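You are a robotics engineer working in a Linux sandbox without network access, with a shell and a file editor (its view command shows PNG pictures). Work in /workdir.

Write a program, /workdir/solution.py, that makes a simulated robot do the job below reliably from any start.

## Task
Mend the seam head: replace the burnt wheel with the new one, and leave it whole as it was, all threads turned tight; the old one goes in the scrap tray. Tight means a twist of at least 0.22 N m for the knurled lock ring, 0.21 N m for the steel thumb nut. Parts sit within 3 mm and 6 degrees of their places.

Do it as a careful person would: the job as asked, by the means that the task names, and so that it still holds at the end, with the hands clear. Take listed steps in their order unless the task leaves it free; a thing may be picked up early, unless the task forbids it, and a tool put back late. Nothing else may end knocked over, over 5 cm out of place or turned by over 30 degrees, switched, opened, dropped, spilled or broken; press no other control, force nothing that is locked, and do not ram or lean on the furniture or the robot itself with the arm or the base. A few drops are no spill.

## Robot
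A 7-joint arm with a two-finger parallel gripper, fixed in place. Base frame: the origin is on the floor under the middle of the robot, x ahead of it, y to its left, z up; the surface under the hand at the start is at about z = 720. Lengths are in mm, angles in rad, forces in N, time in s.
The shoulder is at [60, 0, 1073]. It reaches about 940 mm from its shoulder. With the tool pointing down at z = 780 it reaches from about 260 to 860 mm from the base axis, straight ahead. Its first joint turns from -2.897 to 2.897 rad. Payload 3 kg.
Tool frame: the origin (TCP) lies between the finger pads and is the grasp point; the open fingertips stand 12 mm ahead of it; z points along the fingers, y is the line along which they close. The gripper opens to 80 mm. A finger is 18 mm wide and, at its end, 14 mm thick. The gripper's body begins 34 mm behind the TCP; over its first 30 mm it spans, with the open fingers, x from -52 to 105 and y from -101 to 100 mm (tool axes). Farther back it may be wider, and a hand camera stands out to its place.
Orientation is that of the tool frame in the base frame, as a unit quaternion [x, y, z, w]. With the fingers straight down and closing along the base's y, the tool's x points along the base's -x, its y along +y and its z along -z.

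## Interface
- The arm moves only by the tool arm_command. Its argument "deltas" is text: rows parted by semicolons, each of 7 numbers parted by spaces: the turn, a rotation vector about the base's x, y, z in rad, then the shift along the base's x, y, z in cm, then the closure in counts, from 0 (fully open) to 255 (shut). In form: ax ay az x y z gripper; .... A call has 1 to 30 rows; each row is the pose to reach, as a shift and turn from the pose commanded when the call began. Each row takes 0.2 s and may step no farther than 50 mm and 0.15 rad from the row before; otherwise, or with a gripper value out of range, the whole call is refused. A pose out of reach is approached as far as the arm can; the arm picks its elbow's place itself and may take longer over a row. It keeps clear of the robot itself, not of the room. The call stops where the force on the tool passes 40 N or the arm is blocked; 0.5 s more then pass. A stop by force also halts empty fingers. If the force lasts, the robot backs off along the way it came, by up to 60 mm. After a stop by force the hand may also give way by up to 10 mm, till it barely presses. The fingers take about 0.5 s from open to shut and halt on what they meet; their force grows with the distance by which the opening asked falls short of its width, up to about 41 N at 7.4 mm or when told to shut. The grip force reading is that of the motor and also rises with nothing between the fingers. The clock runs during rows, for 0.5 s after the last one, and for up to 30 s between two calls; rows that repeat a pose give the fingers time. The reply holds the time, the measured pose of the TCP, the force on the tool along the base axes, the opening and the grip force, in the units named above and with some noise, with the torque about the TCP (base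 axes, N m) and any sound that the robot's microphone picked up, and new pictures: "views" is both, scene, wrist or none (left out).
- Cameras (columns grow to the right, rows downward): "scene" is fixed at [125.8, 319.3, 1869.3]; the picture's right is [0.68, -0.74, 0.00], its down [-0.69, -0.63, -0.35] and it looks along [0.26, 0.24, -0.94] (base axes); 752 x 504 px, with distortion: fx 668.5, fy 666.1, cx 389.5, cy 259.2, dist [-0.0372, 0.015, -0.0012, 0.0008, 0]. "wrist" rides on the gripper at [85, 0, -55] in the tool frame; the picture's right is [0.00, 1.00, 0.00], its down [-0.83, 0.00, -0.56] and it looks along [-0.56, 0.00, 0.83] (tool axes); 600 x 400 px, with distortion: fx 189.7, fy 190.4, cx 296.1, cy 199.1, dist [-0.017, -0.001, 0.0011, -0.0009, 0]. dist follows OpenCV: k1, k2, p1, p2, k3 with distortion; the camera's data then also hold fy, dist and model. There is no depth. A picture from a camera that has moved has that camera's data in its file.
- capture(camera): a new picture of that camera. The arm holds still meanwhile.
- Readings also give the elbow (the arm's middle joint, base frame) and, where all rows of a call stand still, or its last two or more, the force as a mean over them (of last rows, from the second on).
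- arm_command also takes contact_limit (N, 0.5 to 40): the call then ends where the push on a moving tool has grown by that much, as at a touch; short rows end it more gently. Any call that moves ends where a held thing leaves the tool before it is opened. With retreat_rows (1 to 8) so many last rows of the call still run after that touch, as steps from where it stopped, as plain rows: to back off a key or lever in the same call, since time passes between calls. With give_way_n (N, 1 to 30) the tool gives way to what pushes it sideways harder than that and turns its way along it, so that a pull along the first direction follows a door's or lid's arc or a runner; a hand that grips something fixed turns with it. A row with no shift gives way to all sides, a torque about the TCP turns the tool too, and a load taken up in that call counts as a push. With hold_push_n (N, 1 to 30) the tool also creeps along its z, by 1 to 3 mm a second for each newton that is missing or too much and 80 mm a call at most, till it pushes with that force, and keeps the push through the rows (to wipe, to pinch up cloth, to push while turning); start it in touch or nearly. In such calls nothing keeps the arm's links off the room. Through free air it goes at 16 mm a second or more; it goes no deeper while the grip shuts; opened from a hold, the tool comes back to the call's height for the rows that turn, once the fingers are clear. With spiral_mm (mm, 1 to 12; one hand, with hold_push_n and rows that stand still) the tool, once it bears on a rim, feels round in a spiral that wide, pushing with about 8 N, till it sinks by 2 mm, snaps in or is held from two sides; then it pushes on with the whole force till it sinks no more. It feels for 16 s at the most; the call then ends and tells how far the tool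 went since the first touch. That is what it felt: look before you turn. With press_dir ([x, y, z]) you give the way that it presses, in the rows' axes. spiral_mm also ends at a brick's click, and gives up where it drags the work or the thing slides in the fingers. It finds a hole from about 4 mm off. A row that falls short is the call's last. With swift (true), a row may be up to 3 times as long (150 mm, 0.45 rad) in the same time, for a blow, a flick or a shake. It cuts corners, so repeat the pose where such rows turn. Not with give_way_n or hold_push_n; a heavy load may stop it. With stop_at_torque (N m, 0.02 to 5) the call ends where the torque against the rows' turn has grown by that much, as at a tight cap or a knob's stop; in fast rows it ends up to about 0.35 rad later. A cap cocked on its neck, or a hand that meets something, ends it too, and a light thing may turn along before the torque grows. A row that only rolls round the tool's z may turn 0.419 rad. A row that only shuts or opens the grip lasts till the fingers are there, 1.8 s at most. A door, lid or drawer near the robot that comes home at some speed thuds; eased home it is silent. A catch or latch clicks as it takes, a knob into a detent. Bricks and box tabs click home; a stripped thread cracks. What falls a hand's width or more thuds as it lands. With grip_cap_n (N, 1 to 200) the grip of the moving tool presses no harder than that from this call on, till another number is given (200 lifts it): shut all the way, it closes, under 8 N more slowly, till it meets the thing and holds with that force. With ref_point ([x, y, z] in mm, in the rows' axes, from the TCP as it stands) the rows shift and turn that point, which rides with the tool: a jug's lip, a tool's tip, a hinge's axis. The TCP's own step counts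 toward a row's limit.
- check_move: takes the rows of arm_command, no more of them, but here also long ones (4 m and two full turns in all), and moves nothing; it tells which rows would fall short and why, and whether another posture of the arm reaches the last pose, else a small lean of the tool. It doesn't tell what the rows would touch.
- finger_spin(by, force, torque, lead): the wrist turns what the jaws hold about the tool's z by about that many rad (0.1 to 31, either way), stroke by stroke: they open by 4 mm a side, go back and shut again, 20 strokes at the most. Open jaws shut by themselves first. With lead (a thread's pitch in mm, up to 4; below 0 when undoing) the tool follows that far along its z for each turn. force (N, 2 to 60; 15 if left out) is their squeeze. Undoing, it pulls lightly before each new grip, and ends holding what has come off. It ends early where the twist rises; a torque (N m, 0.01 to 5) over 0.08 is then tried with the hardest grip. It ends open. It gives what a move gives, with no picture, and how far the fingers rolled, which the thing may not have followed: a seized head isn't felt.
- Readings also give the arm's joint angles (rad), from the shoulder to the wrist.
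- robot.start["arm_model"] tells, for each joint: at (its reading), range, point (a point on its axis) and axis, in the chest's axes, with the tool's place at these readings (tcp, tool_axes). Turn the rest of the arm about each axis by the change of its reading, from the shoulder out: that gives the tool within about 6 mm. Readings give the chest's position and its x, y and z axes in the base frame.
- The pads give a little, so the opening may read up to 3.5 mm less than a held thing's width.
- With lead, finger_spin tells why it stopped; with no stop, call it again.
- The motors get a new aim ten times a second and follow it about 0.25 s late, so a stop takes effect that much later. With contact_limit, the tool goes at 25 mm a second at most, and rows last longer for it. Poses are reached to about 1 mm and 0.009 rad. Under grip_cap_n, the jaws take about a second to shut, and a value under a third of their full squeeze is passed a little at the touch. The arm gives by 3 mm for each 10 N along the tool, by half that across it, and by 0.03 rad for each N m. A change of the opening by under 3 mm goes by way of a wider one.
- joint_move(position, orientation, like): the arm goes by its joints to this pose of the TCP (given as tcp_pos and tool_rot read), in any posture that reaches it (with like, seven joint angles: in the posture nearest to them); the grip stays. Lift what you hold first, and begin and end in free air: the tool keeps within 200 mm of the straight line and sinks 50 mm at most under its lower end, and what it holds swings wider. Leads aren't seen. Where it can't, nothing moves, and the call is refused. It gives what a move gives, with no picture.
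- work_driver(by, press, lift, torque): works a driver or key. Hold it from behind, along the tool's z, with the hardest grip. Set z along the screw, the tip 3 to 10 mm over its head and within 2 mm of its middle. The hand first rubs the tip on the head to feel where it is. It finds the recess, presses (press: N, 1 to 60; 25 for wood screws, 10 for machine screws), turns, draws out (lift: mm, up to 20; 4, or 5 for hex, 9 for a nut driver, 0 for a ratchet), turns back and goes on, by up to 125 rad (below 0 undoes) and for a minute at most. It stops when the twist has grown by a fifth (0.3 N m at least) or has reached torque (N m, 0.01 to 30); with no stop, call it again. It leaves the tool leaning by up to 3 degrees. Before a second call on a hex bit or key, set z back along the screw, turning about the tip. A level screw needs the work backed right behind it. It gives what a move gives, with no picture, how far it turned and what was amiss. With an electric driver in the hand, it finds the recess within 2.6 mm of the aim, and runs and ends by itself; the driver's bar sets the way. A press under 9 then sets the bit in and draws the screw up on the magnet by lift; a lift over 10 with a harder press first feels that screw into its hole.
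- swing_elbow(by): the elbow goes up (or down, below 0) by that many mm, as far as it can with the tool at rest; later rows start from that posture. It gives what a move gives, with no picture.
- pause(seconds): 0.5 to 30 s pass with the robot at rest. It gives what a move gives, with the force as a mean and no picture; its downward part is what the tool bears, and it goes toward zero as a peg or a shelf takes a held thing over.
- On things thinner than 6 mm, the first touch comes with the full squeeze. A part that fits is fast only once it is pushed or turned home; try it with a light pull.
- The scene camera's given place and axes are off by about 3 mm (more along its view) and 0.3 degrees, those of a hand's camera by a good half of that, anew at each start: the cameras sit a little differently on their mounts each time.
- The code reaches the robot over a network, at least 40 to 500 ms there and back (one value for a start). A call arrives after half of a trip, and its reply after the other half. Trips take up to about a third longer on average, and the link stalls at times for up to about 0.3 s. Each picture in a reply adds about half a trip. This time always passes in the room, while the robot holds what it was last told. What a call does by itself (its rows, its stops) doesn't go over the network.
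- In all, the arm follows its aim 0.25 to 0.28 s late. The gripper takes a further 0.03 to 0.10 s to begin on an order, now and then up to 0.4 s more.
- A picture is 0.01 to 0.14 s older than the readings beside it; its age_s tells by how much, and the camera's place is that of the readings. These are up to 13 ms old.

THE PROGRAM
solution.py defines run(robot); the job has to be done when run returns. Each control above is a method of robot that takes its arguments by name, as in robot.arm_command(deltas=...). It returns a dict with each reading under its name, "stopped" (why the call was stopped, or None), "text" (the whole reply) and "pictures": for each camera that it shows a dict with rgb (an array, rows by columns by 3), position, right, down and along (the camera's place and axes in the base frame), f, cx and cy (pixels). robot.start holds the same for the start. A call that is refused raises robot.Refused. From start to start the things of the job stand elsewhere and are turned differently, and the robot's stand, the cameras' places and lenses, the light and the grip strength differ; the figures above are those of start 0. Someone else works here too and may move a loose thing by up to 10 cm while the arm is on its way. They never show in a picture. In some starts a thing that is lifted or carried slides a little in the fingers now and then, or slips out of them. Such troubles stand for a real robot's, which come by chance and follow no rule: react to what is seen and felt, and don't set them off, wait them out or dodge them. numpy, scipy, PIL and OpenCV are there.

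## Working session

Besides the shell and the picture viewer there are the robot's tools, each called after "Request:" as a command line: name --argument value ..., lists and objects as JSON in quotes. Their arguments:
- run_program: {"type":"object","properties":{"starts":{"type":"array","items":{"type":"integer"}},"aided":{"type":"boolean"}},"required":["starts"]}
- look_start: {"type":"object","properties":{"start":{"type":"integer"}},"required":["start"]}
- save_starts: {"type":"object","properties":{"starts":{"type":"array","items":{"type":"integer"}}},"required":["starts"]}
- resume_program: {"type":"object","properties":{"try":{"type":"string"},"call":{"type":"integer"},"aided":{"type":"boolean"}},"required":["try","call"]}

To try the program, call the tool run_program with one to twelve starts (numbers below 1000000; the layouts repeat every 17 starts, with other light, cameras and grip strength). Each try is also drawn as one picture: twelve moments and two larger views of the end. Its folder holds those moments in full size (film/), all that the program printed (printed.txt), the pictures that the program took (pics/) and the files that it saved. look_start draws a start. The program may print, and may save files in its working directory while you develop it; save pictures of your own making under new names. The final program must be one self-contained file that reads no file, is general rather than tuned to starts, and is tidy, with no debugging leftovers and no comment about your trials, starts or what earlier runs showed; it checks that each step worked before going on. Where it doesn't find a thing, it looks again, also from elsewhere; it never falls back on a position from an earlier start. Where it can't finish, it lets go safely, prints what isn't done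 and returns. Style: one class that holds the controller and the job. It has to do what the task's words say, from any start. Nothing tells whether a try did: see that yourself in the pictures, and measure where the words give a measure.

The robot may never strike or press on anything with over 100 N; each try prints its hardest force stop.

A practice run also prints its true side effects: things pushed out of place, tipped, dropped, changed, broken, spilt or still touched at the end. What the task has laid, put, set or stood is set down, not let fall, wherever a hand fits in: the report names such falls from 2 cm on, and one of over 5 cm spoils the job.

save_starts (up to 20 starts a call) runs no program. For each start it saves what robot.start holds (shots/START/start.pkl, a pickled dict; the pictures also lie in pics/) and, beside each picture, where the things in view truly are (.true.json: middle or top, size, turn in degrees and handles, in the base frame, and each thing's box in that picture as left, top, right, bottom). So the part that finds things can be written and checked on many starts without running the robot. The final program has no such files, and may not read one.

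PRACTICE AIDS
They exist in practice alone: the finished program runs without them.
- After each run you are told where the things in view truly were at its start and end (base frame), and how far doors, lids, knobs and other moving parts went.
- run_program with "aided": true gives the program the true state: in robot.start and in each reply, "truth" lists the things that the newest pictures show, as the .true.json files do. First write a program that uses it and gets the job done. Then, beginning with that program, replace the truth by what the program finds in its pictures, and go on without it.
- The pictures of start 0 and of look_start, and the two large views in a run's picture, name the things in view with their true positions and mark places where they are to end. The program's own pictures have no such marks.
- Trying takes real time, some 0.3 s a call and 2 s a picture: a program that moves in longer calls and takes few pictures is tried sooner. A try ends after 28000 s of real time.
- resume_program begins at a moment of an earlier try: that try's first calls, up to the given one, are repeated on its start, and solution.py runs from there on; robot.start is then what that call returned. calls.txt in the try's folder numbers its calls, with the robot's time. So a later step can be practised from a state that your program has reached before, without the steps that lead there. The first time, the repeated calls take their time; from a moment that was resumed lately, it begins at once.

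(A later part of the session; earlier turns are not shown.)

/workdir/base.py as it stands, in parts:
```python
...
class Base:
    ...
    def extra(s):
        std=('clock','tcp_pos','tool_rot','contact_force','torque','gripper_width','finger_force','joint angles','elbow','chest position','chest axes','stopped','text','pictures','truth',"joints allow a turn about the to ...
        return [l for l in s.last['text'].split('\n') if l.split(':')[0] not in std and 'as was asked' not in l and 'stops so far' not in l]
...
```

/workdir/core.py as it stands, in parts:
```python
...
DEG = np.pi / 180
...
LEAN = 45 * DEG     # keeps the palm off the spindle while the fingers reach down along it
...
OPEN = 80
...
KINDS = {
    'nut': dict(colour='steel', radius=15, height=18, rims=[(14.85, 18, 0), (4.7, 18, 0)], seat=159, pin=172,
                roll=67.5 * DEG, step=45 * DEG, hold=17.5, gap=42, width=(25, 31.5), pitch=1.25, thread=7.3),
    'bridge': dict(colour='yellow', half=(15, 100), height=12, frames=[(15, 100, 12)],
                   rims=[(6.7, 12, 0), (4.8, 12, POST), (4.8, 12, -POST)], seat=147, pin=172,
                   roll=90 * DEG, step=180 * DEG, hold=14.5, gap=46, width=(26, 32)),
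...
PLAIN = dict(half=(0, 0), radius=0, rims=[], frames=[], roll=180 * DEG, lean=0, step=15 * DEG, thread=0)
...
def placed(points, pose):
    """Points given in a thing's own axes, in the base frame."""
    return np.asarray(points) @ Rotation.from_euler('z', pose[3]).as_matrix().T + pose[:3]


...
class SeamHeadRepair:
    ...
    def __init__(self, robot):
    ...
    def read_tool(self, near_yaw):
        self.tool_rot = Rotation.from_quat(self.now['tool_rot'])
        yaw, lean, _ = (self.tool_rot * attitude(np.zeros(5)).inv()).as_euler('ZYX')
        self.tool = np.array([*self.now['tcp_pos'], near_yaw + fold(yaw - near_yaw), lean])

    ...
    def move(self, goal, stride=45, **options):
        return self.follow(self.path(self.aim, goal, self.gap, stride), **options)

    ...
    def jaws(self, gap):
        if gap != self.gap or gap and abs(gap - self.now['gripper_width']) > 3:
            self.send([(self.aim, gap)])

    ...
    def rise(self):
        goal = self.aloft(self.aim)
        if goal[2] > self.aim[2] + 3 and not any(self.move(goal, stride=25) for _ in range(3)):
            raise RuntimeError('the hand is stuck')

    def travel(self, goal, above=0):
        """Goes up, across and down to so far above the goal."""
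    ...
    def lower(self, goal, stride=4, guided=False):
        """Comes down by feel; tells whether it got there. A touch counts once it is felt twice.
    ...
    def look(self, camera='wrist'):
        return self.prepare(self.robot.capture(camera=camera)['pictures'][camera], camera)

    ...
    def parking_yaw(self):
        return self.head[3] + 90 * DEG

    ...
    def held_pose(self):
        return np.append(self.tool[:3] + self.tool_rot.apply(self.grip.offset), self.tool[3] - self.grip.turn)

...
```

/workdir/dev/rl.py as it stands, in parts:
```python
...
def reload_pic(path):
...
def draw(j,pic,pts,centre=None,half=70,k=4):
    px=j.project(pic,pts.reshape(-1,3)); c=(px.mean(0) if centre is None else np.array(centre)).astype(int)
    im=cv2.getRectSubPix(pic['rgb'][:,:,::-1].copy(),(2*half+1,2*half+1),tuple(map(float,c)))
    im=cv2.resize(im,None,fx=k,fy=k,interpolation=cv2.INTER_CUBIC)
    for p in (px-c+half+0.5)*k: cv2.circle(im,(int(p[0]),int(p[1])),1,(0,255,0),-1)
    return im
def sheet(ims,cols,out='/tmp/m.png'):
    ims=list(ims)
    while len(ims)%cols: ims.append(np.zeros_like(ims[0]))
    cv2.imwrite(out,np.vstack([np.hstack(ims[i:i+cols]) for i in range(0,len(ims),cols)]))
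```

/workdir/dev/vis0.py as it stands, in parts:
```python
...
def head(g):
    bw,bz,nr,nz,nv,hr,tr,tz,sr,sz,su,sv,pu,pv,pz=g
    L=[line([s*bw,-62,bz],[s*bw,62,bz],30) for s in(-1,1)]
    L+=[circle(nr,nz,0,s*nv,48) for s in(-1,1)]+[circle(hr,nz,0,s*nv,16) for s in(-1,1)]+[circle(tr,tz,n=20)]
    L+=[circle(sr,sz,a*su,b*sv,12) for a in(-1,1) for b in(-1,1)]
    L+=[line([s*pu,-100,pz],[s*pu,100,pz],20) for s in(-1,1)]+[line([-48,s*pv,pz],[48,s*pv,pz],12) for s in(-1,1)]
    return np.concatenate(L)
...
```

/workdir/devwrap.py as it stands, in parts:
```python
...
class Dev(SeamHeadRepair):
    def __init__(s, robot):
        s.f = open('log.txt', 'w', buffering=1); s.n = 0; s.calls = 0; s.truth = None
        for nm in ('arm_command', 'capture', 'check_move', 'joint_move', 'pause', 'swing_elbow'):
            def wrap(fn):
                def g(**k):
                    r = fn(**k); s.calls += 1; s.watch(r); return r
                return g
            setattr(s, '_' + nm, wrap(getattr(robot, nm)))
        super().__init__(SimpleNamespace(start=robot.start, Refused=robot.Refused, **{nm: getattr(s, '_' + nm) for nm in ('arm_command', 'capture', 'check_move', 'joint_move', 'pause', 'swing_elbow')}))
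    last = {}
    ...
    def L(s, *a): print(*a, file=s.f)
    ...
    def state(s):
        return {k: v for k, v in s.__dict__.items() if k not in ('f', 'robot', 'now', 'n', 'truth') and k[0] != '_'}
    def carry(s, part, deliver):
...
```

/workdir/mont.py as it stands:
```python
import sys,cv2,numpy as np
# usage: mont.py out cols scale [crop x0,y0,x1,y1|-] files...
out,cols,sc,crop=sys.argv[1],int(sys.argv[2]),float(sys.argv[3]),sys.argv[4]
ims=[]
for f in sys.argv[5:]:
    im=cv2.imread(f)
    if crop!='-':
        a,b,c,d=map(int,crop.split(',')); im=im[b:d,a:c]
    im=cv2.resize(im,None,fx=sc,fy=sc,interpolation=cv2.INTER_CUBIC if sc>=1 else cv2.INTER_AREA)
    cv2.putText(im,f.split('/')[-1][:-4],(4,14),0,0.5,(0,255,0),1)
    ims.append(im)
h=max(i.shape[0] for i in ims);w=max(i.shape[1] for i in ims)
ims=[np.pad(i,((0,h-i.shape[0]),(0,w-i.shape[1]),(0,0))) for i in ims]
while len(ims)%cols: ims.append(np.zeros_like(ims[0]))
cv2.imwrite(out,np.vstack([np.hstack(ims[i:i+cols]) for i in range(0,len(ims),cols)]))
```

```bash
cd /workdir && ./lg 020_start9 285 290 230; ./lg 020_start9 430 450 200; ./lg 020_start9 498 552 200
```

```text
285 559.9 pick_up/close_on/jaws [649.2 301.3 746.1 138.1 44.8] e [-0.6 0. 0.4 -0.8 -0.2] F [-3.6,0.0,5.1] Tz -0.02 w 45.0 45.1
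286 561.9 pick_up/lift/rise [651. 300.3 880.4 138.4 45.4] e [1.2 -1. -60.8 -0.5 0.4] F [0.4,-2.4,2.4] Tz 0.06 w 0.0 34.8 ST 7: the held thing left the tool; the commanded pose is now the measured one
!!! Trying again: the new wheel slipped out.
287 563.3 jaws [650.6 301.9 878.5 138.9 44.8] e [-0.4 1.6 -1.9 0.5 -0.6] F [-0.2,-0.1,-0.3] Tz 0.0 w 57.7 0.1
 not in reach [654.45 300.15 745.75 0.86 0.79]
 not in reach [654.45 300.15 745.75 0.86 0.79]
430 822.4 pick_up/close_on/lower [538.4 261.9 737.2 90. 0.1] e [-1.1 0.7 -0. -0. 0.1] F [0.9,-0.7,-1.0] Tz -0.03 w 48.0 0.1
431 823.4 pick_up/close_on/jaws [538.4 261.8 737.4 90.1 0.1] e [-1.1 0.6 0.2 0.1 0.1] F [0.1,-1.2,0.3] Tz -0.01 w 33.3 44.9
432 825.6 pick_up/lift/rise [539.1 263.5 886.3 90.1 0.1] e [-0.4 2.3 -54.9 0.1 0.1] F [0.9,0.1,0.3] Tz 0.0 w 0.0 33.4 ST 8: the held thing left the tool; the commanded pose is now the measured one
!!! Trying again: the water swivel slipped out.
433 827.0 jaws [538.6 262.9 885. 90.1 0.2] e [-0.5 -0.6 -1.3 0. 0.1] F [0.5,-0.7,0.1] Tz -0.01 w 47.9 0.1
435 828.1 pick_up/jaws [538.6 262.9 884.9 90.1 0.2] e [-0.5 -0.6 -1.4 0. 0.1] F [-0.5,0.1,-0.2] Tz 0.0 w 79.7 0.1
436 829.4 pick_up/travel/rise [537.8 263.1 939.7 90.1 0.2] e [-1.3 -0.4 -1.5 0. 0.1] F [-0.3,0.2,0.4] Tz 0.02 w 79.7 0.1 q [0.101,0.187,0.405,2.217,-0.108,0.761,-0.993]
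438 830.3 pick_up/travel [537.8 262.2 939.7 90.1 0.2] e [-1.3 -0.7 -1.5 0.1 0.2] F [0.1,-0.2,-0.4] Tz -0.02 w 79.7 0.1 q [0.101,0.183,0.405,2.218,-0.106,0.759,-0.995]
439 832.0 pick_up/travel [539.2 261.2 786. 90. 0.2] e [0.1 -1.7 -1.2 -0. 0.2] F [-0.1,-0.4,-0.1] Tz -0.03 w 79.7 0.0 q [0.192,0.529,0.278,2.201,-0.326,0.45,-0.843]
 PIC 20 wrist pick_up
 spot [538.27 263.01 721.25 0. ] 0.99
 LOCATE water swivel True [538.31 262.94 721.25 0. ] err [0.31 0.94 1.25] yaw -1.0 tilt 0
441 833.3 pick_up/close_on/jaws [539.1 261.2 786. 90.1 0.2] e [-0. -1.7 -1.2 0.1 0.2] F [-0.3,-0.1,-0.6] Tz -0.01 w 47.8 0.1
442 836.5 pick_up/close_on/lower [537.2 261.9 735.8 90.1 0.2] e [-1.1 -1. -1.4 0.1 0.2] F [0.2,0.4,-0.5] Tz -0.01 w 47.8 0.1
443 837.6 pick_up/close_on/jaws [536.8 261.9 735.9 90.1 0.2] e [-1.5 -1. -1.3 0.1 0.2] F [-0.1,0.1,-0.2] Tz 0.03 w 33.5 45.2
 MOVED 444 water swivel [538. 261. 775.] tilt 0 yaw -73.0 from [540. 260. 732.] tcp [537. 262.6 939.5]
444 840.0 pick_up/lift/rise [537. 262.6 939.5 90. 0.2] e [-1.3 -0.3 -1.7 -0. 0.2] F [0.4,0.5,-0.1] Tz -0.04 w 17.8 0.1 heard: thud
 MOVED 445 water swivel [538. 261. 754.] tilt 0 yaw -73.0 from [538. 261. 775.] tcp [537. 262.6 939.5]
446 841.1 fit/travel [552. 248.2 940.4 89.9 0.3] e [-147.6 148.2 -0.8 -0.1 0.3] F [3.5,-3.5,-1.4] Tz -0.04 w 0.0 32.0 ST 2: the held thing left the tool; the commanded pose is now the measured one q [
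!!! Trying again: the water swivel slipped out.
447 842.5 jaws [550.8 250.1 940. 90.2 0.2] e [-1.2 1.9 -0.4 0.2 -0.2] F [0.0,0.5,0.2] Tz -0.03 w 48.2 0.0
449 843.6 pick_up/jaws [550.8 250.1 940. 90.2 0.2] e [-1.2 1.9 -0.4 0.2 -0.2] F [0.1,-0.6,0.2] Tz 0.04 w 80.4 0.1
498 905.2 pick_up/travel [520.9 102.2 788.1 90.2 -0.1] e [1.5 1. -0.6 -0. -0.1] F [0.6,-0.4,0.4] Tz 0.01 w 79.7 0.0 q [-0.103,0.391,0.267,2.459,-0.316,0.321,-1.127]
 PIC 26 wrist pick_up
 spot [519.55 102.31 721.25 -1.18] 0.99
 LOCATE left thumb nut True [519.05 102.63 721.25 -1.18] err [0.05 0.63 1.25] yaw 0.7 tilt 0
500 906.5 pick_up/close_on/jaws [520.7 102.2 788.2 90.2 -0.2] e [1.3 1. -0.5 -0. -0.2] F [0.1,0.5,0.4] Tz 0.0 w 41.9 0.1
501 909.8 pick_up/close_on/lower [519.2 103.1 738.4 90.2 -0.2] e [0.2 0.5 -0.3 -0. -0.2] F [0.1,-0.4,0.0] Tz 0.0 w 41.9 0.0
502 911.3 pick_up/close_on/jaws [519.3 103.2 738.4 90.2 -0.2] e [0.3 0.6 -0.3 -0. -0.2] F [-0.6,-0.4,0.0] Tz -0.01 w 27.2 45.0
 MOVED 503 steel thumb nut [443. 158. 732.] tilt 47 yaw -54.0 from [519. 102. 729.] tcp [518.7 103.6 897. ]
503 913.6 pick_up/lift/rise [518.7 103.6 897. 90.2 -0.2] e [-0.3 1. -44.2 -0. -0.2] F [0.1,0.1,0.3] Tz -0.02 w 0.0 32.4 ST 9: the held thing left the tool; the commanded pose is now the measured one
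!!! Trying again: the left thumb nut slipped out.
504 914.4 jaws [518.1 103.2 895.9 90.2 -0.2] e [-0.6 -0.4 -1.1 -0. 0.1] F [-0.5,0.1,0.1] Tz 0.0 w 41.7 0.1
506 915.5 pick_up/jaws [518.2 103.2 895.8 90.2 -0.2] e [-0.5 -0.4 -1.2 -0. 0.1] F [-0.2,0.2,-0.3] Tz -0.02 w 79.5 0.1
507 916.6 pick_up/travel/rise [517.8 103. 939.1 90.2 -0.2] e [-0.9 -0.6 -2.1 -0. 0.1] F [-0.6,0.2,0.4] Tz 0.01 w 79.5 0.1 q [-0.213,-0.03,0.435,2.484,0.024,0.684,-1.372]
509 917.5 pick_up/travel [518. 101.9 939.1 90.2 -0.2] e [-0.7 -1.2 -2.1 -0. -0.2] F [-0.1,-0.2,-0.3] Tz 0.01 w 79.5 0.1 q [-0.215,-0.03,0.435,2.482,0.024,0.686,-1.374]
510 918.9 pick_up/travel [519.8 102.5 789.8 90.2 -0.2] e [1.1 -0.6 1.1 -0. -0.2] F [-0.4,0.1,0.8] Tz -0.01 w 79.5 0.1 q [-0.12,0.386,0.283,2.463,-0.328,0.323,-1.117]
 PIC 27 wrist pick_up
 spot [535.88 161.2 721.25 -1.18] 0.38
 LOCATE left thumb nut False [518.73 103.05 721.25 -1.18] 
512 921.4 earch/lookouts/travel/rise [517.6 103. 941. 90.2 -0.2] e [-1.1 -0.1 -0.2 -0. -0.2] F [0.7,-0.8,-0.7] Tz 0.03 w 79.5 0.0 q [-0.227,-0.035,0.449,2.482,0.028,0.691,-1.374]
514 924.3 _up/search/lookouts/travel [479. 93.6 1009.7 12.6 -0.1] e [-0.7 -0.7 -1.5 -0. -0.1] F [-0.7,0.7,-0.3] Tz 0.01 w 79.5 0.1 q [-0.319,-0.318,0.534,2.538,0.204,0.888,-0.157]
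 PIC 28 wrist ch/lookouts/look_past_load
 spot [442.38 154.2 721.25 -1.18] 0.74
 LOCATE left thumb nut True [442.35 155.5 721.25 -1.18] err [-0.65 -2.5 -1.75] yaw -13.3 tilt 47
518 927.9 pick_up/travel [441.9 155.1 939.8 90.3 0. ] e [-0.4 -0.4 -1.4 0.2 0. ] F [0.3,0.7,0.5] Tz -0.02 w 79.5 0.1 q [-0.042,-0.204,0.443,2.663,0.14,0.667,-1.292]
519 929.3 pick_up/travel [442.6 156.1 788.1 90.2 0.1] e [0.3 0.6 -0.6 -0. 0.1] F [0.2,0.1,-0.2] Tz -0.02 w 79.5 0.0 q [0.021,0.297,0.284,2.646,-0.386,0.225,-0.901]
 PIC 29 wrist pick_up
 spot [442.5 153.65 721.25 -1.18] 0.63
 LOCATE left thumb nut True [442.72 152.57 721.25 -1.18] err [-0.28 -5.43 -1.75] yaw -13.3 tilt 47
521 930.6 pick_up/close_on/jaws [442.2 156. 787.9 90.2 0. ] e [-0.1 0.5 -0.8 -0. 0. ] F [-0.6,-0.2,0.4] Tz 0.0 w 41.6 0.1
522 933.8 pick_up/close_on/lower [441.7 152.4 737.1 90.2 0. ] e [-1. -0.2 -1.6 -0. 0. ] F [0.3,0.3,-0.1] Tz 0.03 w 41.6 0.0
523 935.2 pick_up/close_on/jaws [441.7 152.5 737.4 90.2 0. ] e [-1. -0.1 -1.3 -0. 0. ] F [0.1,0.0,-0.4] Tz 0.01 w 27.3 44.8
 HELD 524 steel thumb nut [-6.2 -0.12 5.2 ] tilt 47 yaw -57.0
524 937.6 pick_up/lift/rise [441.9 152.8 939.2 90.2 0. ] e [-0.8 0.2 -2. -0. 0. ] F [-0.5,0.1,-0.4] Tz 0.0 w 27.5 44.9
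526 939.6 fit/travel [702. 185.4 939.1 67.4 0.1] e [2.3 -0.5 -2.1 -0. 0.1] F [-0.2,0.4,-0.6] Tz 0.02 w 27.5 45.8 q [-0.073,0.536,0.41,1.71,-0.255,0.946,-0.742]
527 940.4 fit/travel [700.2 186.1 928.3 67.6 0. ] e [0.5 0.2 -1.1 0.1 -0. ] F [0.6,-0.6,-1.5] Tz 0.0 w 27.5 45.0 q [-0.07,0.548,0.405,1.724,-0.262,0.923,-0.738]
 PIC 30 wrist fit/see_grip/see_grip
 GRIP left thumb nut (array([-0.5 ,-0.66,-0.09,0. ,-0. ]),(0.5384615384615384)) namespace(offset=array([0.73,0.21,16.25]),turn=(2.7487556280692083),lean=(0.00020641861588311782)) err [-2.27 -5.49 -2.9
529 941.9 fit [700.4 186.1 915.9 67.6 0.1] e [0.2 -0.5 -1.6 0.1 0.1] F [0.8,0.1,-0.4] Tz 0.01 w 27.5 45.2
530 943.4 fit/lower [700.3 185.9 910.2 67.6 0.1] e [0.1 -0.7 10.4 0.1 0.1] F [0.0,-0.3,-0.1] Tz 0.03 w 27.5 44.9 ST 5
531 944.9 fit/lower [699.6 186. 910.2 67.6 0.1] e [-0.7 0.1 10.4 0.1 0.1] F [-0.1,0.3,0.5] Tz 0.0 w 27.5 44.9 ST 5
532 950.9 fit [703.2 195.6 903.8 67.2 -0.2] e [3.6 9.6 -6.4 -0.4 -0.3] F [0.8,1.2,-0.3] Tz -0.04 w 27.5 45.0 the tool went since the first touch: [2.6,9.4,-6.1] ST 1: it sank and bears again,or is hel
533 952.0 fit/lower [703.7 195.9 903.1 67.2 -0.1] e [0.5 0.3 3.3 -0.3 -0.1] F [1.1,3.3,5.0] Tz 0.01 w 27.5 45.1
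 MOVED 534 steel thumb nut [407. 231. 729.] tilt 0 yaw -180.0 from [706. 202. 898.] tcp [699.2 185.6 905.5]
534 956.0 fit/screw/regrip [699.2 185.6 905.5 157. -0.2] e [-0.5 -0.4 0.5 -0.1 -0.2] F [0.7,0.0,-0.4] Tz 0.02 w 0.0 34.7 heard: thud
535 957.2 regrip/pinch/close_on/jaws [699.2 185.6 905.5 157. -0.2] e [-0.5 -0.4 0.5 -0.1 -0.2] F [0.5,-0.2,-0.4] Tz -0.01 w 41.3 0.0
536 958.0 egrip/pinch/close_on/lower [699.2 185.6 905.5 157. -0.2] e [-0.5 -0.4 0.5 -0.1 -0.2] F [-0.4,0.0,0.4] Tz 0.0 w 41.3 0.0
537 959.6 regrip/pinch/close_on/jaws [699.1 185.7 905.5 157. -0.2] e [-0.6 -0.3 0.5 -0.1 -0.2] F [0.1,0.4,0.8] Tz -0.06 w 0.0 31.2
538 960.6 regrip/pinch/close_on/jaws [699.1 185.7 905.5 157. -0.2] e [-0.6 -0.3 0.5 -0.1 -0.2] F [0.2,0.8,0.9] Tz 0.01 w 41.6 0.1
539 961.4 egrip/pinch/close_on/lower [699.1 185.7 905.5 157. -0.2] e [-0.6 -0.3 0.8 -0.1 -0.2] F [-0.4,-0.5,0.9] Tz 0.0 w 41.6 0.1
540 963.0 regrip/pinch/close_on/jaws [699.4 185.6 904.5 157.2 -0.2] e [-0.3 -0.4 -0.2 -0. -0.2] F [-0.6,-0.3,-0.3] Tz -0.01 w 7.1 44.7
541 964.0 regrip/pinch/close_on/jaws [699.3 185.8 904.9 157. -0. ] e [-0.4 -0.2 0.2 -0.1 -0. ] F [0.1,0.3,-0.7] Tz 0.03 w 41.9 0.1
542 964.8 egrip/pinch/close_on/lower [700.1 185.8 904.8 157. -0. ] e [0.4 -0.2 0.4 -0.1 -0. ] F [0.2,-0.1,-0.3] Tz -0.02 w 41.9 0.0
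543 966.4 regrip/pinch/close_on/jaws [700. 185.9 905.3 157. -0. ] e [0.3 -0.1 0.9 -0.1 -0. ] F [-0.8,-0.9,2.7] Tz -0.01 w 0.0 34.5
544 967.4 regrip/pinch/close_on/jaws [699.9 185.9 904.4 157. -0. ] e [0.2 -0.1 -0. -0.1 -0. ] F [0.0,0.5,0.4] Tz 0.0 w 41.9 0.0
545 968.2 egrip/pinch/close_on/lower [700. 185.9 904.5 157. -0. ] e [0.3 -0.1 0.5 -0.1 -0. ] F [0.3,0.5,0.3] Tz -0.03 w 41.9 0.0
546 969.2 regrip/pinch/close_on/jaws [699.7 185.1 904.4 157. 0. ] e [-0. -0.9 0.4 -0.1 0. ] F [-0.8,-0.3,-0.5] Tz -0.03 w 7.3 44.7
547 970.3 regrip/pinch/close_on/jaws [699.7 185.1 904.3 157. 0. ] e [-0. -0.9 0.3 -0.1 0. ] F [0.3,-0.8,0.5] Tz 0.02 w 42.2 0.1
548 971.1 egrip/pinch/close_on/lower [699.4 186.2 903.1 157. 0. ] e [-0.3 0.2 0.1 -0.1 0. ] F [0.6,-0.1,0.1] Tz -0.02 w 42.2 0.0
549 972.4 regrip/pinch/close_on/jaws [699.4 185.3 903.4 157.2 0. ] e [-0.3 -0.7 0.4 -0. 0. ] F [-2.4,-1.6,0.0] Tz -0.02 w 7.0 45.0
!!! Trying again: the fingers did not close on the left thumb nut.
550 973.4 jaws [699.4 185.3 903.4 157.2 0. ] e [-0.3 -0.7 0.4 -0. 0. ] F [-0.6,0.6,0.8] Tz -0.03 w 42.2 0.1
551 974.4 take_off/travel/rise [698.8 184.5 941.5 157.2 0. ] e [-0.9 -1.5 0.3 -0. 0. ] F [0.1,-0.9,-0.8] Tz 0.02 w 42.2 0.0 q [-0.295,0.599,0.677,1.712,-0.438,0.99,-2.197]
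```

```bash
cd /workdir; cat > /tmp/t.py <<'EOF'
exec(open('/workdir/dev/rl.py').read())
ims=[]
for f,k in [('020_start9/p26',5),('020_start9/p28',5),('020_start9/p29',5),('020_start9/p30',5),('020_start9/p27',6),('020_start9/p29',6)]:
    j,pic,T=reload_pic(f'runs/{f}.pkl'); th=j.stack[k]
    p=j.held_pose() if j.held is th else th.pose
    t=min([x for x in T if 'nut' in x['name']],key=lambda x:norm(x['centre']-p[:3]))
    print(t)
    ims.append(draw(j,pic,np.array([t['centre']]),half=50,k=4))
sheet(ims,3)
EOF
python /tmp/t.py
```

```text
{'name': 'steel thumb nut', 'centre': [519.0, 102.0, 729.0], 'size': [30.0, 30.0, 18.0], 'yaw': -68.0, 'tilt': 0, 'foot_top_z': [720.0, 738.0]}
{'name': 'steel thumb nut', 'centre': [540.0, 181.0, 729.0], 'size': [30.0, 30.0, 18.0], 'yaw': -68.0, 'tilt': 0, 'foot_top_z': [720.0, 738.0]}
{'name': 'steel thumb nut', 'centre': [443.0, 158.0, 732.0], 'size': [30.0, 30.0, 18.0], 'yaw': -54.0, 'tilt': 47, 'foot_top_z': [712.0, 753.0]}
{'name': 'steel thumb nut', 'centre': [702.0, 191.0, 924.0], 'size': [30.0, 30.0, 18.0], 'yaw': -80.0, 'tilt': 47, 'foot_top_z': [903.0, 944.0]}
{'name': 'steel thumb nut', 'centre': [540.0, 181.0, 729.0], 'size': [30.0, 30.0, 18.0], 'yaw': -68.0, 'tilt': 0, 'foot_top_z': [720.0, 738.0]}
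{'name': 'steel thumb nut', 'centre': [540.0, 181.0, 729.0], 'size': [30.0, 30.0, 18.0], 'yaw': -68.0, 'tilt': 0, 'foot_top_z': [720.0, 738.0]}
```

View /tmp/m.png

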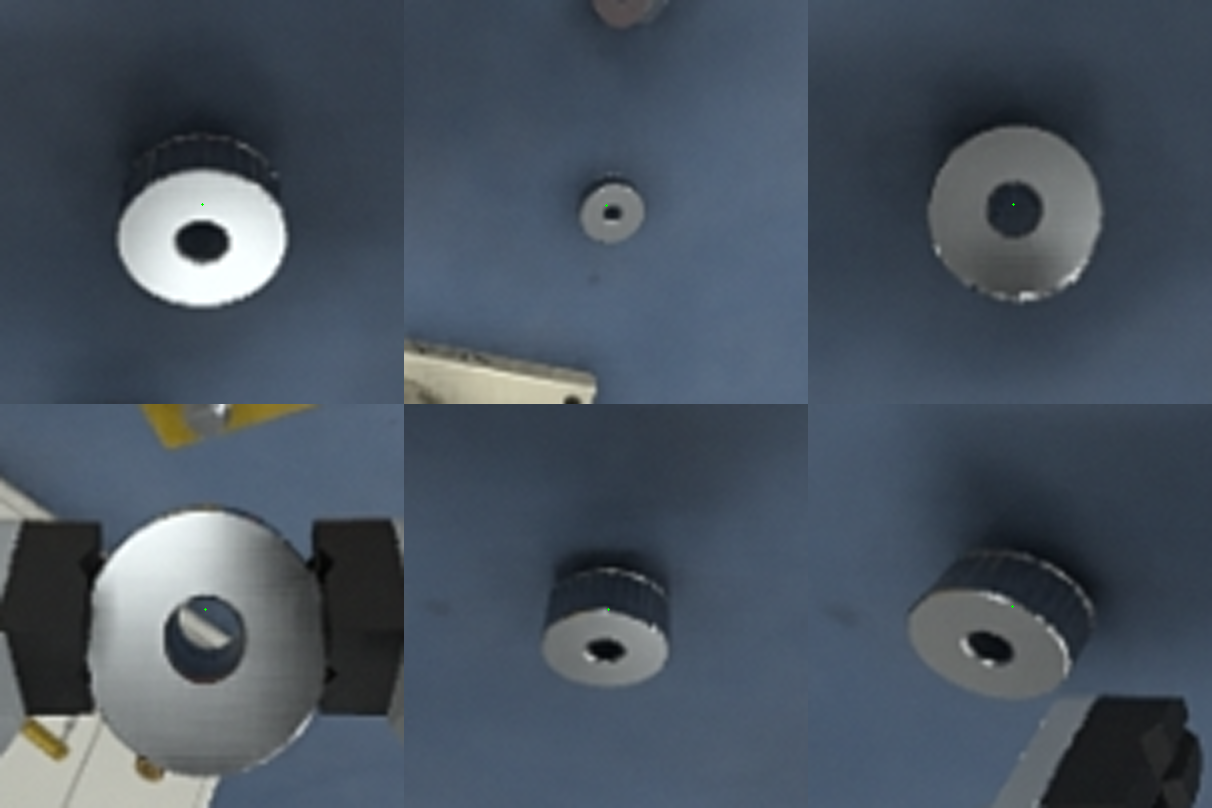

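```bash
cd /workdir && grep "=====" runs/020_start{3,4,8}/log.txt | grep "new wheel"; cat > mk.py <<'EOF'
# usage: mk.py [RUN CALL] [extra.py]   builds the practice solution.py
import sys,base64
a=sys.argv[1:]; extra=open(a.pop()).read() if a and a[-1].endswith('.py') else ''
state=base64.b64encode(open(f'runs/{a[0]}/state{a[1]}.pkl','rb').read()).decode() if a else ''
open('solution.py','w').write(open('core.py').read()+f'\nSTATE = "{state}"\n'+open('devwrap.py').read()+extra)
EOF
python - <<'EOF'
d=open('devwrap.py').read()
a=d.index("        super().__init__(SimpleNamespace(")
b=d.index("\n",a)
d=d[:a]+'''        start = dict(robot.start); start.setdefault('arm_model', dict(point=[[60, 0, 1073]]))
        super().__init__(SimpleNamespace(start=start, Refused=robot.Refused, **{nm: getattr(s, '_' + nm) for nm in ('arm_command', 'capture', 'check_move', 'joint_move', 'pause', 'swing_elbow')}))
        if STATE:
            import base64; old = pickle.loads(base64.b64decode(STATE))
            for t, o in zip(s.things, old['things']):
                t.__dict__.update({k: v for k, v in o.__dict__.items() if k in t.__dict__ and k not in KINDS[t.kind] and k not in PLAIN})
            for k in ('shoulder', 'gap', 'mount', 'head', 'room', 'aim', 'aim_rot', 'calls', 'table_tint'):
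                if k in old: setattr(s, k, old[k])
            if 'left' in old: s.steps = s.steps[-old['left']:]
            s.read_tool(s.aim[3]); s.survey = lambda: None'''+d[b:]
d=d.replace('''        return {k: v for k, v in s.__dict__.items() if k not in ('f', 'robot', 'now', 'n', 'truth') and k[0] != '_'}''','''        return dict({k: v for k, v in s.__dict__.items() if k not in ('f', 'robot', 'now', 'n', 'truth', 'steps', 'survey') and k[0] != '_'}, left=len(getattr(s, 'steps', [])))''')
open('devwrap.py','w').write(d)
EOF
cat > dev/drop.py <<'EOF'

def run(robot):
    s = Dev(robot); rng = np.random.default_rng(int(s.head[1]) + 1000)
    plan = [(5, 0), (6, 0), (3, 50), (5, 0), (6, 0), (2, 55), (5, 40), (6, 50), (3, 40), (5, 30), (6, 45), (2, 50), (5, 55), (6, 20), (3, 30), (1, 55), (0, 55)]
    where = {k: s.stack[k].pose[:3] + [0, 0, 8] for k in range(7)}
    def find(k, T):
        c = [x for x in T if x['name'].split()[-2:] == s.stack[k].name.split()[-2:] and (k < 5 or norm(x['centre'] - where[11 - k]) > 12)]
        return c[0] if c else None
    for k, lean in plan:
        try:
            c = where[k]; part = s.stack[k]
            if c[2] < 700 or not 300 < norm(c[:2] - s.shoulder) < 720 or norm(c[:2] - s.head[:2]) < 130: continue
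            y = s.parking_yaw(); g = np.array([*c[:2], max(c[2] + 5, 736), y, 0])
            s.jaws(70); s.travel(g, 40); s.lower(g); s.jaws(0); s.rise()
            d = np.array([*placed([-190, 20, 170], s.head), y, lean * DEG]); s.travel(d); s.jaws(OPEN); s.robot.pause(seconds=3)
            s.travel(np.array([*d[:2], 1010, s.head[3], 0])); s.look('scene'); T = list(s.truth); s.look(); T = s.truth + T
            x = find(k, T); s.L('DROP', part.name, lean, x); print('DROP', part.name, lean, x and (np.array(x['centre']) - d[:3] * [1, 1, 0], x['tilt']))
            if not x: where[k] = np.zeros(3); continue
            c = where[k] = np.array(x['centre'])
            for o in (0, 1, 2, 3):
                if find(o, T): where[o] = np.array(find(o, T)['centre'])
            if c[2] < 700 or not 300 < norm(c[:2] - s.shoulder) < 720 or norm(c[:2] - s.head[:2]) < 130: continue
            s.travel(np.array([*c[:2], 940, y - 1.5, 0])); s.look()
            s.travel(np.array([*c[:2], 789, y, 0])); s.look()
            s.move(np.array([*c[:2], 800, y, LEAN])); s.look()
        except (InterruptedError, RuntimeError) as e: print(e)
EOF
python mk.py 020_start3 274 dev/drop.py 2>&1 | tail -1; ls runs/020_start3/state*
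```

```text
runs/020_start3/log.txt:===== new wheel fit call 274 t 578.7 18:05:42
runs/020_start4/log.txt:===== new wheel fit call 266 t 582.4 18:05:54
runs/020_start8/log.txt:===== new wheel fit call 288 t 598.9 18:05:41
runs/020_start3/state109.pkl
runs/020_start3/state126.pkl
runs/020_start3/state16.pkl
runs/020_start3/state201.pkl
runs/020_start3/state219.pkl
runs/020_start3/state236.pkl
runs/020_start3/state253.pkl
runs/020_start3/state274.pkl
runs/020_start3/state296.pkl
runs/020_start3/state316.pkl
runs/020_start3/state336.pkl
runs/020_start3/state405.pkl
runs/020_start3/state425.pkl
runs/020_start3/state447.pkl
runs/020_start3/state492.pkl
runs/020_start3/state55.pkl
runs/020_start3/state91.pkl
```

Request:
resume_program --try "020_start3" --call 274 --aided true

```text
start 3: the program ran to its end; ended at 1230 s after 456 calls; force stops 1, the hardest at 40 N; side effects: water swivel was dropped, not set down; lock ring was dropped, not set down; bridge nut was dropped, not set down; wheel flange was dropped, not set down; bridge nut was dropped, not set down; picture: runs/021_start3/film.png
truly, at the start (base frame, mm): new wheel middle [652.0, 518.0, 731.0], turned -113.0 degrees; clamp flange middle [650.0, 250.0, 808.0], turned -90.0 degrees; fibre washer middle [650.0, 250.0, 818.0], turned -90.0 degrees; water swivel middle [650.0, 250.0, 854.0], turned -90.0 degrees; bearing bridge middle [650.0, 250.0, 873.0], turned -90.0 degrees; knurled lock ring middle [650.0, 250.0, 831.0], turned -90.0 degrees; steel thumb nut middle [650.0, 335.0, 888.0], turned -90.0 degrees; steel thumb nut middle [650.0, 165.0, 888.0], turned -90.0 degrees; burnt wheel middle [650.0, 250.0, 791.0], turned -90.0 degrees; scrap tray top [769.0, 43.0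, 724.0], turned -116.0 degrees
truly, at the end (base frame, mm): new wheel middle [652.0, 518.0, 731.0], turned -113.0 degrees; clamp flange middle [457.0, 184.0, 744.0], turned -163.0 degrees; fibre washer middle [342.0, 287.0, 724.0], turned -79.0 degrees; water swivel middle [475.0, 165.0, 736.0], turned 97.0 degrees; bearing bridge middle [411.0, 250.0, 726.0], turned -90.0 degrees; knurled lock ring middle [459.0, 143.0, 740.0], turned 168.0 degrees; burnt wheel middle [769.0, 43.0, 735.0], turned -176.0 degrees; scrap tray top [769.0, 43.0, 724.0], turned -116.0 degrees; scrap tray middle [769.0, 43.0, 732.0], turned -116.0 degrees
DROP left thumb nut 0 (array([-20.45, -29.94, 735.  ]), 152)
DROP right thumb nut 0 (array([ -0.45,   0.06, 729.  ]), 0)
DROP water swivel 50 (array([ -5.45,  43.06, 732.  ]), 180)
DROP left thumb nut 0 (array([-21.45,  -0.94, 740.  ]), 134)
DROP right thumb nut 0 (array([ 39.55, -37.94, 734.  ]), 90)
DROP knurled lock ring 55 (array([  73.55, -202.94,  727.  ]), 180)
DROP left thumb nut 40 (array([ -0.45,  -5.94, 734.  ]), 90)
DROP right thumb nut 50 (array([ 84.55,  22.06, 729.  ]), 0)
DROP water swivel 40 (array([  41.55, -149.94,  736.  ]), 90)
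DROP left thumb nut 30 (array([ -1.45, 117.06, 734.  ]), 90)
DROP knurled lock ring 50 (array([  -1.45, -119.94,  740.  ]), 90)
the arm was stopped on its way
DROP water swivel 30 (array([  3.55, -88.94, 736.  ]), 90)
DROP fibre washer 55 (array([-117.45,   17.06,  724.  ]), 0)
DROP clamp flange 55 (array([ -2.45, -85.94, 744.  ]), 90)
```

```bash
cd /workdir; grep -E "DROP|PIC" runs/021_start3/log.txt | awk '/PIC/{n=$2} /DROP/{print n, $0}' | cut -c1-190; grep -n "40 N\|blocked" runs/021_start3/log.txt | cut -c1-300; python mont.py /tmp/m.png 5 1.3 180,110,420,330 $(for n in 03 04 05 13 14 18 19 20 23 24 25 29 33 34 35 43 44 45 53 54; do echo runs/021_start3/p$n.png; done)
```

```text
2 DROP left thumb nut 0 {'name': 'steel thumb nut', 'centre': [439.0, 240.0, 735.0], 'size': [30.0, 30.0, 18.0], 'yaw': 20.0, 'tilt': 152, 'foot_top_z': [718.0, 752.0]}
7 DROP right thumb nut 0 {'name': 'steel thumb nut', 'centre': [459.0, 270.0, 729.0], 'size': [30.0, 30.0, 18.0], 'yaw': -68.0, 'tilt': 0, 'foot_top_z': [720.0, 738.0]}
12 DROP water swivel 50 {'name': 'water swivel', 'centre': [454.0, 313.0, 732.0], 'size': [34.0, 34.0, 24.0], 'yaw': 145.0, 'tilt': 180, 'foot_top_z': [720.0, 744.0]}
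17 DROP left thumb nut 0 {'name': 'steel thumb nut', 'centre': [438.0, 269.0, 740.0], 'size': [30.0, 30.0, 18.0], 'yaw': 31.0, 'tilt': 134, 'foot_top_z': [720.0, 760.0]}
22 DROP right thumb nut 0 {'name': 'steel thumb nut', 'centre': [499.0, 232.0, 734.0], 'size': [30.0, 30.0, 18.0], 'yaw': 147.0, 'tilt': 90, 'foot_top_z': [714.0, 753.0]}
27 DROP knurled lock ring 55 {'name': 'knurled lock ring', 'centre': [533.0, 67.0, 727.0], 'size': [44.0, 44.0, 15.0], 'yaw': 112.0, 'tilt': 180, 'foot_top_z': [720.0, 735.0]}
32 DROP left thumb nut 40 {'name': 'steel thumb nut', 'centre': [459.0, 264.0, 734.0], 'size': [30.0, 30.0, 18.0], 'yaw': -96.0, 'tilt': 90, 'foot_top_z': [714.0, 753.0]}
37 DROP right thumb nut 50 {'name': 'steel thumb nut', 'centre': [544.0, 292.0, 729.0], 'size': [30.0, 30.0, 18.0], 'yaw': 118.0, 'tilt': 0, 'foot_top_z': [720.0, 738.0]}
39 DROP water swivel 40 {'name': 'water swivel', 'centre': [501.0, 120.0, 736.0], 'size': [34.0, 34.0, 24.0], 'yaw': -73.0, 'tilt': 90, 'foot_top_z': [713.0, 758.0]}
44 DROP left thumb nut 30 {'name': 'steel thumb nut', 'centre': [458.0, 387.0, 734.0], 'size': [30.0, 30.0, 18.0], 'yaw': 90.0, 'tilt': 90, 'foot_top_z': [714.0, 753.0]}
49 DROP knurled lock ring 50 {'name': 'knurled lock ring', 'centre': [458.0, 150.0, 740.0], 'size': [44.0, 44.0, 15.0], 'yaw': 180.0, 'tilt': 90, 'foot_top_z': [712.0, 769.0]}
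54 DROP water swivel 30 {'name': 'water swivel', 'centre': [463.0, 181.0, 736.0], 'size': [34.0, 34.0, 24.0], 'yaw': 86.0, 'tilt': 90, 'foot_top_z': [713.0, 758.0]}
59 DROP fibre washer 55 {'name': 'fibre washer', 'centre': [342.0, 287.0, 724.0], 'size': [40.0, 40.0, 9.0], 'yaw': -79.0, 'tilt': 0, 'foot_top_z': [720.0, 729.0]}
64 DROP clamp flange 55 {'name': 'clamp flange', 'centre': [457.0, 184.0, 744.0], 'size': [52.0, 52.0, 12.0], 'yaw': -163.0, 'tilt': 90, 'foot_top_z': [710.0, 778.0]}
118:404 756.5 jaws [459.1 270.4 745.5  90.1   0. ] e [0.2 0.9 1.4 0.1 0. ] F [1.0, 0.2, -0.2] Tz 0.01 w 32.6 0.1 stopped in row 1: the force on the tool passed its limit at 40 N (the readings are from after the stop); the commanded pose is now the measured one
```

View /tmp/m.png

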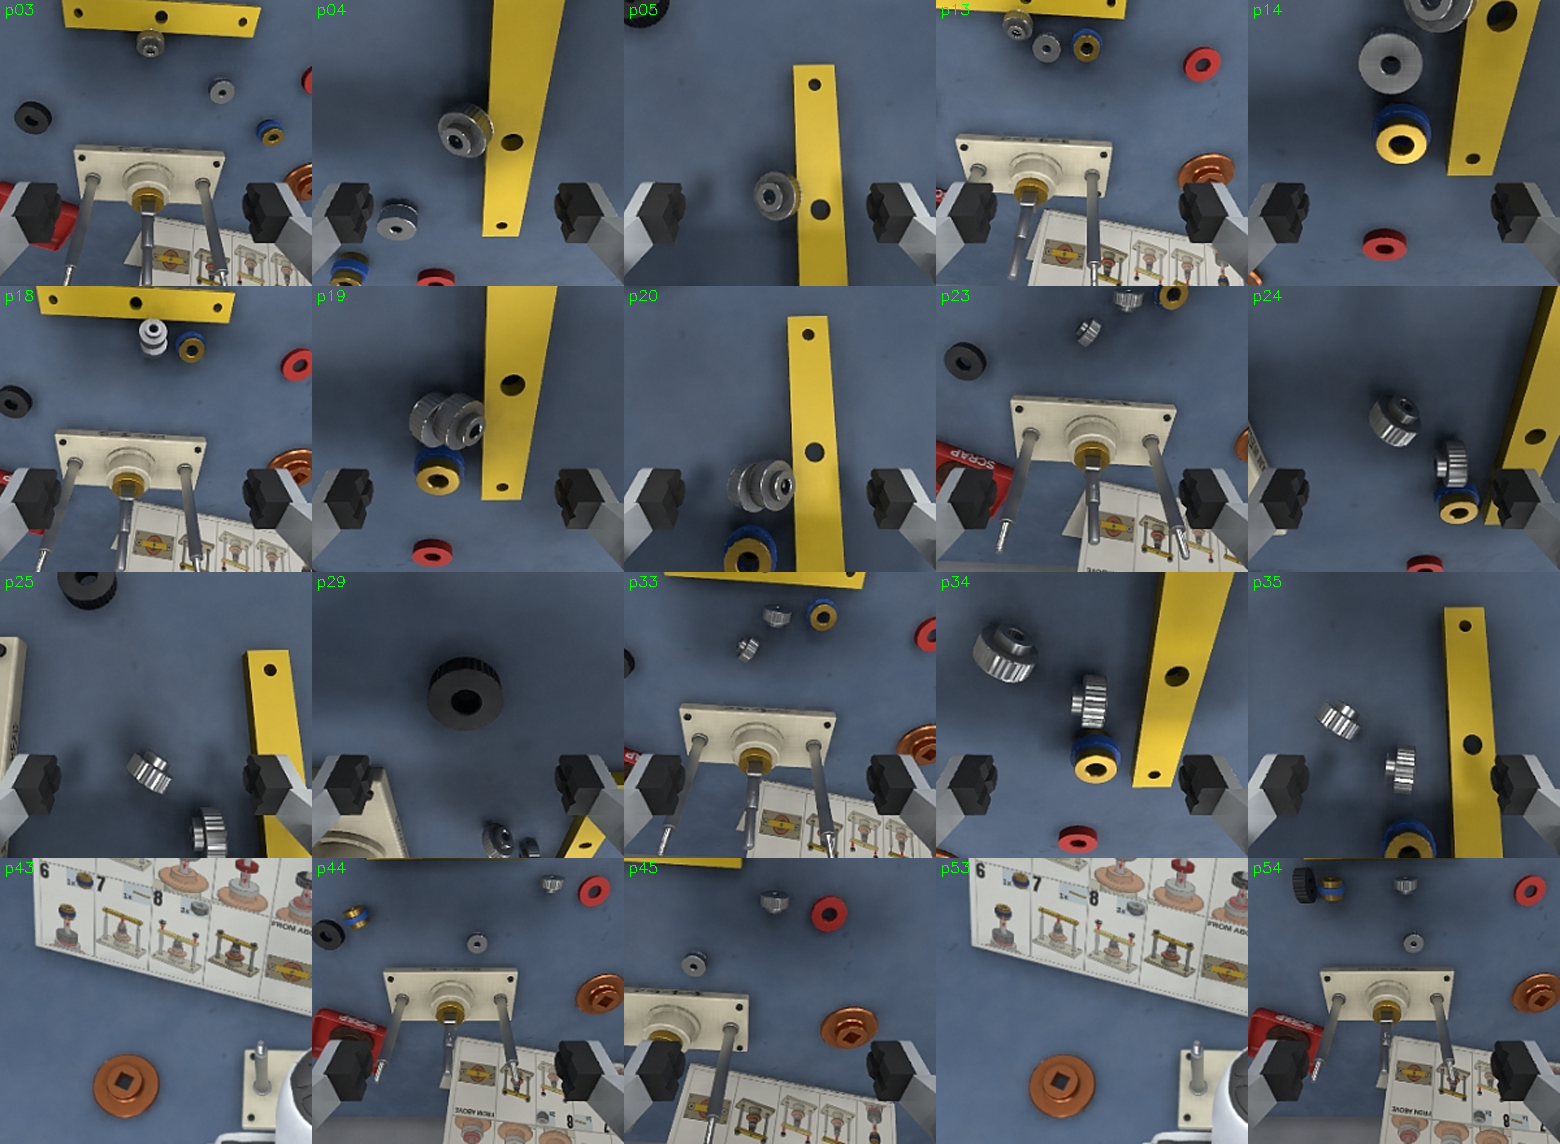

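```bash
cd /workdir; grep -h -B3 -A1 "limit at 40" runs/020_start{1,9}/log.txt | sed 's/  */ /g; s/: the force on the tool.*//' | cut -c1-170; for s in 1 3 4 8 9; do echo "# $s"; awk '/=====/{if(n)print nm, n, "lowers", sp, "spirals"; n=0; sp=0; nm=$2" "$3} /fit\/lower/{n++} /since the first touch/{sp++} END{print nm,n,sp}' runs/020_start$s/log.txt | tr '\n' ';'; echo; done; ./lg 020_start3 380 405 150
```

```text
364 701.6 fit/lower [458.4 599. 825.5 228. 44.6] e [ 1.6 -0.7 24.1 0.3 -0.1] F [1.6, 0.9, -4.3] Tz -0.02 w 45.6 38.1 stopped in row 3
365 703.1 fit/lower [457.9 599.3 825.6 228.2 44.6] e [-0.7 0.2 24.2 0.5 -0.1] F [2.3, 0.5, -2.7] Tz 0.07 w 45.6 38.1 stopped in row 3
 SLIDE 366 new wheel [-7.62 -0.12 12.96] tilt 3 yaw -134.0
366 712.4 fit [457.9 598.1 810.6 229.6 44.2] e [ 0. -1.2 -15. 1.4 -0.4] F [1.5, 1.5, -2.8] Tz -0.05 w 45.5 37.0 the tool went since the first touch: [-0.2, -1.1, -15.0] s
367 714.2 fit/lower [457.8 598.3 805.5 227.8 44.8] e [-0.1 0.2 4.1 0.1 0.2] F [-0.9, 2.2, -2.8] Tz 0.04 w 45.2 37.5 stopped in row 4
--
578 1008.8 ke_off/pinch/close_on/jaws [699.8 185.8 905.2 -67.3 -0.2] e [ 0.1 -0.2 0.5 0.2 -0.2] F [-0.4, -1.0, 2.0] Tz 0.04 w 0.2 34.4
579 1009.9 ke_off/pinch/close_on/jaws [699.7 185.6 904.5 -67.3 -0.2] e [-0. -0.4 -0.2 0.2 -0.2] F [-0.2, 0.1, -1.0] Tz -0.02 w 41.6 0.1
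580 1010.7 e_off/pinch/close_on/lower [699.7 185.6 904.7 -67.3 -0.2] e [-0. -0.4 0.3 0.2 -0.2] F [0.5, 0.4, 0.3] Tz 0.01 w 41.6 0.0
581 1011.9 ke_off/pinch/close_on/jaws [699.6 185.9 905.3 -67.3 -0.2] e [-0.1 -0.1 0.9 0.2 -0.2] F [0.3, -0.7, -0.7] Tz -0.02 w 0.0 31.0 stopped in row 1
582 1012.7 ke_off/pinch/close_on/jaws [699.6 185.9 905.3 -67.3 -0.2] e [0. 0. 0. 0. 0.] F [-0.3, -0.1, 1.1] Tz 0.03 w 41.5 0.1
# 1
new wheel 6 lowers 1 spirals;clamp flange 2 lowers 0 spirals;fibre washer 3 lowers 0 spirals;knurled lock 0 0;
# 3
new wheel 3 lowers 0 spirals;clamp flange 3 lowers 0 spirals;fibre washer 3 lowers 0 spirals;knurled lock 3 lowers 0 spirals;water swivel 3 lowers 0 spirals;bearing bridge 4 lowers 1 spirals;left thumb 3 lowers 0 spirals;right thumb 2 0;
# 4
new wheel 4 lowers 0 spirals;clamp flange 2 lowers 0 spirals;fibre washer 3 lowers 0 spirals;knurled lock 2 lowers 0 spirals;water swivel 2 lowers 0 spirals;bearing bridge 2 lowers 0 spirals;left thumb 4 lowers 1 spirals;right thumb 3 0;
# 8
new wheel 3 lowers 0 spirals;clamp flange 3 lowers 0 spirals;fibre washer 3 lowers 0 spirals;knurled lock 2 lowers 0 spirals;water swivel 2 lowers 0 spirals;bearing bridge 3 lowers 0 spirals;left thumb 2 lowers 0 spirals;right thumb 2 0;
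# 9
new wheel 2 lowers 0 spirals;clamp flange 3 lowers 0 spirals;fibre washer 5 lowers 0 spirals;knurled lock 4 lowers 1 spirals;water swivel 3 lowers 0 spirals;bearing bridge 2 lowers 0 spirals;left thumb 3 1;
380 802.4 regrip/pinch/close_on/jaws [650.9 249.6 850.3 157. 0.2] e [0.9 -0.4 0. 0. 0.2] F [0.0,1.1,-0.1] Tz -0.01 w 40.2 38.6
381 804.7 fit/screw/wind [649.1 249.5 849.7 22. 0.1] e [0. -0.1 -0. -0.5 0.1] F [-3.5,3.0,0.1] Tz 0.02 w 40.2 38.9
382 808.3 fit/screw/regrip [651.5 248.9 852.2 157.2 0.4] e [1.5 -1. -0.2 0.1 0.4] F [0.0,-0.5,0.2] Tz -0.02 w 53.8 0.1
383 809.4 egrip/pinch/close_on/lower [651. 249.2 850.4 156.8 0.2] e [1. -0.7 0.5 -0.2 0.2] F [0.0,-0.9,0.3] Tz 0.01 w 53.8 0.1
384 811.1 regrip/pinch/close_on/jaws [651.2 249.4 850.4 156.8 0.2] e [1.2 -0.5 0.5 -0.2 0.2] F [1.0,0.5,-0.6] Tz 0.01 w 40.3 39.0
385 813.5 fit/screw/wind [648.9 249.5 849.8 22.1 0.2] e [0.2 0. -0. -0.3 0.2] F [-5.1,-1.0,2.5] Tz -0.03 w 40.3 38.9
386 816.9 fit/screw/regrip [650.7 248.9 850.9 157.3 0.2] e [0.7 -1. -1.2 0.1 0.2] F [-1.2,-0.9,-1.2] Tz 0.01 w 53.9 0.1
387 817.8 egrip/pinch/close_on/lower [650.8 250.1 848.9 157.2 0.3] e [0.8 0.2 -0.7 0. 0.3] F [-0.5,0.0,-0.2] Tz 0.01 w 53.9 0.0
388 819.4 regrip/pinch/close_on/jaws [650.7 249.6 849.1 157.2 0.3] e [0.7 -0.3 -0.5 0. 0.3] F [-1.3,0.4,-0.1] Tz -0.02 w 40.3 38.6
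389 821.8 fit/screw/wind [649.4 249.6 848.6 22.1 0.1] e [0.1 -0.1 0.1 -0.3 0.1] F [-0.8,2.4,0.6] Tz -0.02 w 40.3 38.4
390 824.6 fit/screw/regrip [650.7 249.7 851.4 157.7 0.2] e [0.7 -0.2 -0.4 0.6 0.2] F [-0.1,0.1,0.3] Tz 0.01 w 54.0 0.0
391 825.6 egrip/pinch/close_on/lower [650.9 249.8 848.7 157.2 0.1] e [0.9 -0.1 -0.6 0. 0.1] F [0.4,0.2,0.2] Tz -0.03 w 54.0 0.0
392 827.3 regrip/pinch/close_on/jaws [650.9 249.7 848.6 157.2 0.1] e [0.9 -0.2 -0.7 0. 0.1] F [-0.1,0.6,-0.3] Tz -0.02 w 40.0 39.2
393 830.8 fit/screw/wind [649.2 249.7 848.1 22.3 0.2] e [-0.1 0.3 0.1 -0.2 0.2] F [-3.7,1.7,3.1] Tz 0.05 w 40.0 39.1
394 834.0 fit/screw/regrip [652.1 249.8 851.7 157.5 0.2] e [2.1 -0.2 0.3 0.3 0.2] F [1.2,0.2,-0.2] Tz 0.02 w 54.1 0.0
395 834.9 egrip/pinch/close_on/lower [650.4 250. 848.9 157.2 0.1] e [0.4 0. -0. -0.1 0.1] F [0.9,-1.2,0.2] Tz -0.03 w 54.1 0.0
396 836.6 regrip/pinch/close_on/jaws [650.3 249.9 848.8 157.2 0.1] e [0.3 -0.1 -0.1 -0.1 0.1] F [-0.7,0.0,0.5] Tz -0.01 w 40.0 39.1
397 840.1 fit/screw/wind [649.6 249.9 848.6 40.3 -0. ] e [-0.2 0. 0.4 17.9 -0. ] F [-0.5,-0.3,-0.3] Tz -0.09 w 39.9 38.4 ST 14: the torque grew by the
398 841.2 fit/screw/wind [649.6 249.9 848.6 38.8 -0. ] e [0. -0. 0. 0.7 -0. ] F [-4.1,-1.4,0.3] Tz 0.17 w 39.9 38.9
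399 842.4 fit/screw/wind [649.6 249.9 848.5 36.5 -0. ] e [0. -0. -0.1 0.7 -0. ] F [-4.6,-1.8,2.6] Tz 0.26 w 39.9 38.3
400 843.5 fit/screw/wind [649.6 249.9 848.5 34.6 0.1] e [0. -0. 0. 1.1 0.1] F [-4.0,-2.6,3.0] Tz 0.27 w 39.9 38.4
401 844.6 fit/screw/wind [649.6 249.9 848.5 31.9 -0. ] e [0. -0. 0. 0.8 -0. ] F [0.4,-0.4,-0.2] Tz 0.28 w 39.9 39.1
402 845.8 fit/screw/wind [649.5 249.9 848.5 29.7 -0. ] e [-0.1 -0. 0. 0.8 -0. ] F [-0.7,-0.1,-0.3] Tz 0.36 w 39.9 39.2
403 846.9 fit/screw/wind [649.5 249.9 848.5 27.5 -0. ] e [0. -0. 0. 0.9 -0. ] F [-3.5,1.8,0.3] Tz 0.38 w 39.9 38.7
404 848.0 fit/jaws [650.6 248.8 848.1 27. -0. ] e [1.1 -1.1 -0.4 0.4 -0. ] F [-0.8,-0.2,-0.4] Tz 0.0 w 54.3 0.0
405 849.6 fit/rise [649.3 248.1 941.7 27. -0. ] e [-0.2 -1.8 1.2 0.4 -0. ] F [0.3,0.4,-1.2] Tz 0.02 w 54.3 0.1
===== water swivel fit call 405 t 849.6 18:08:05
```

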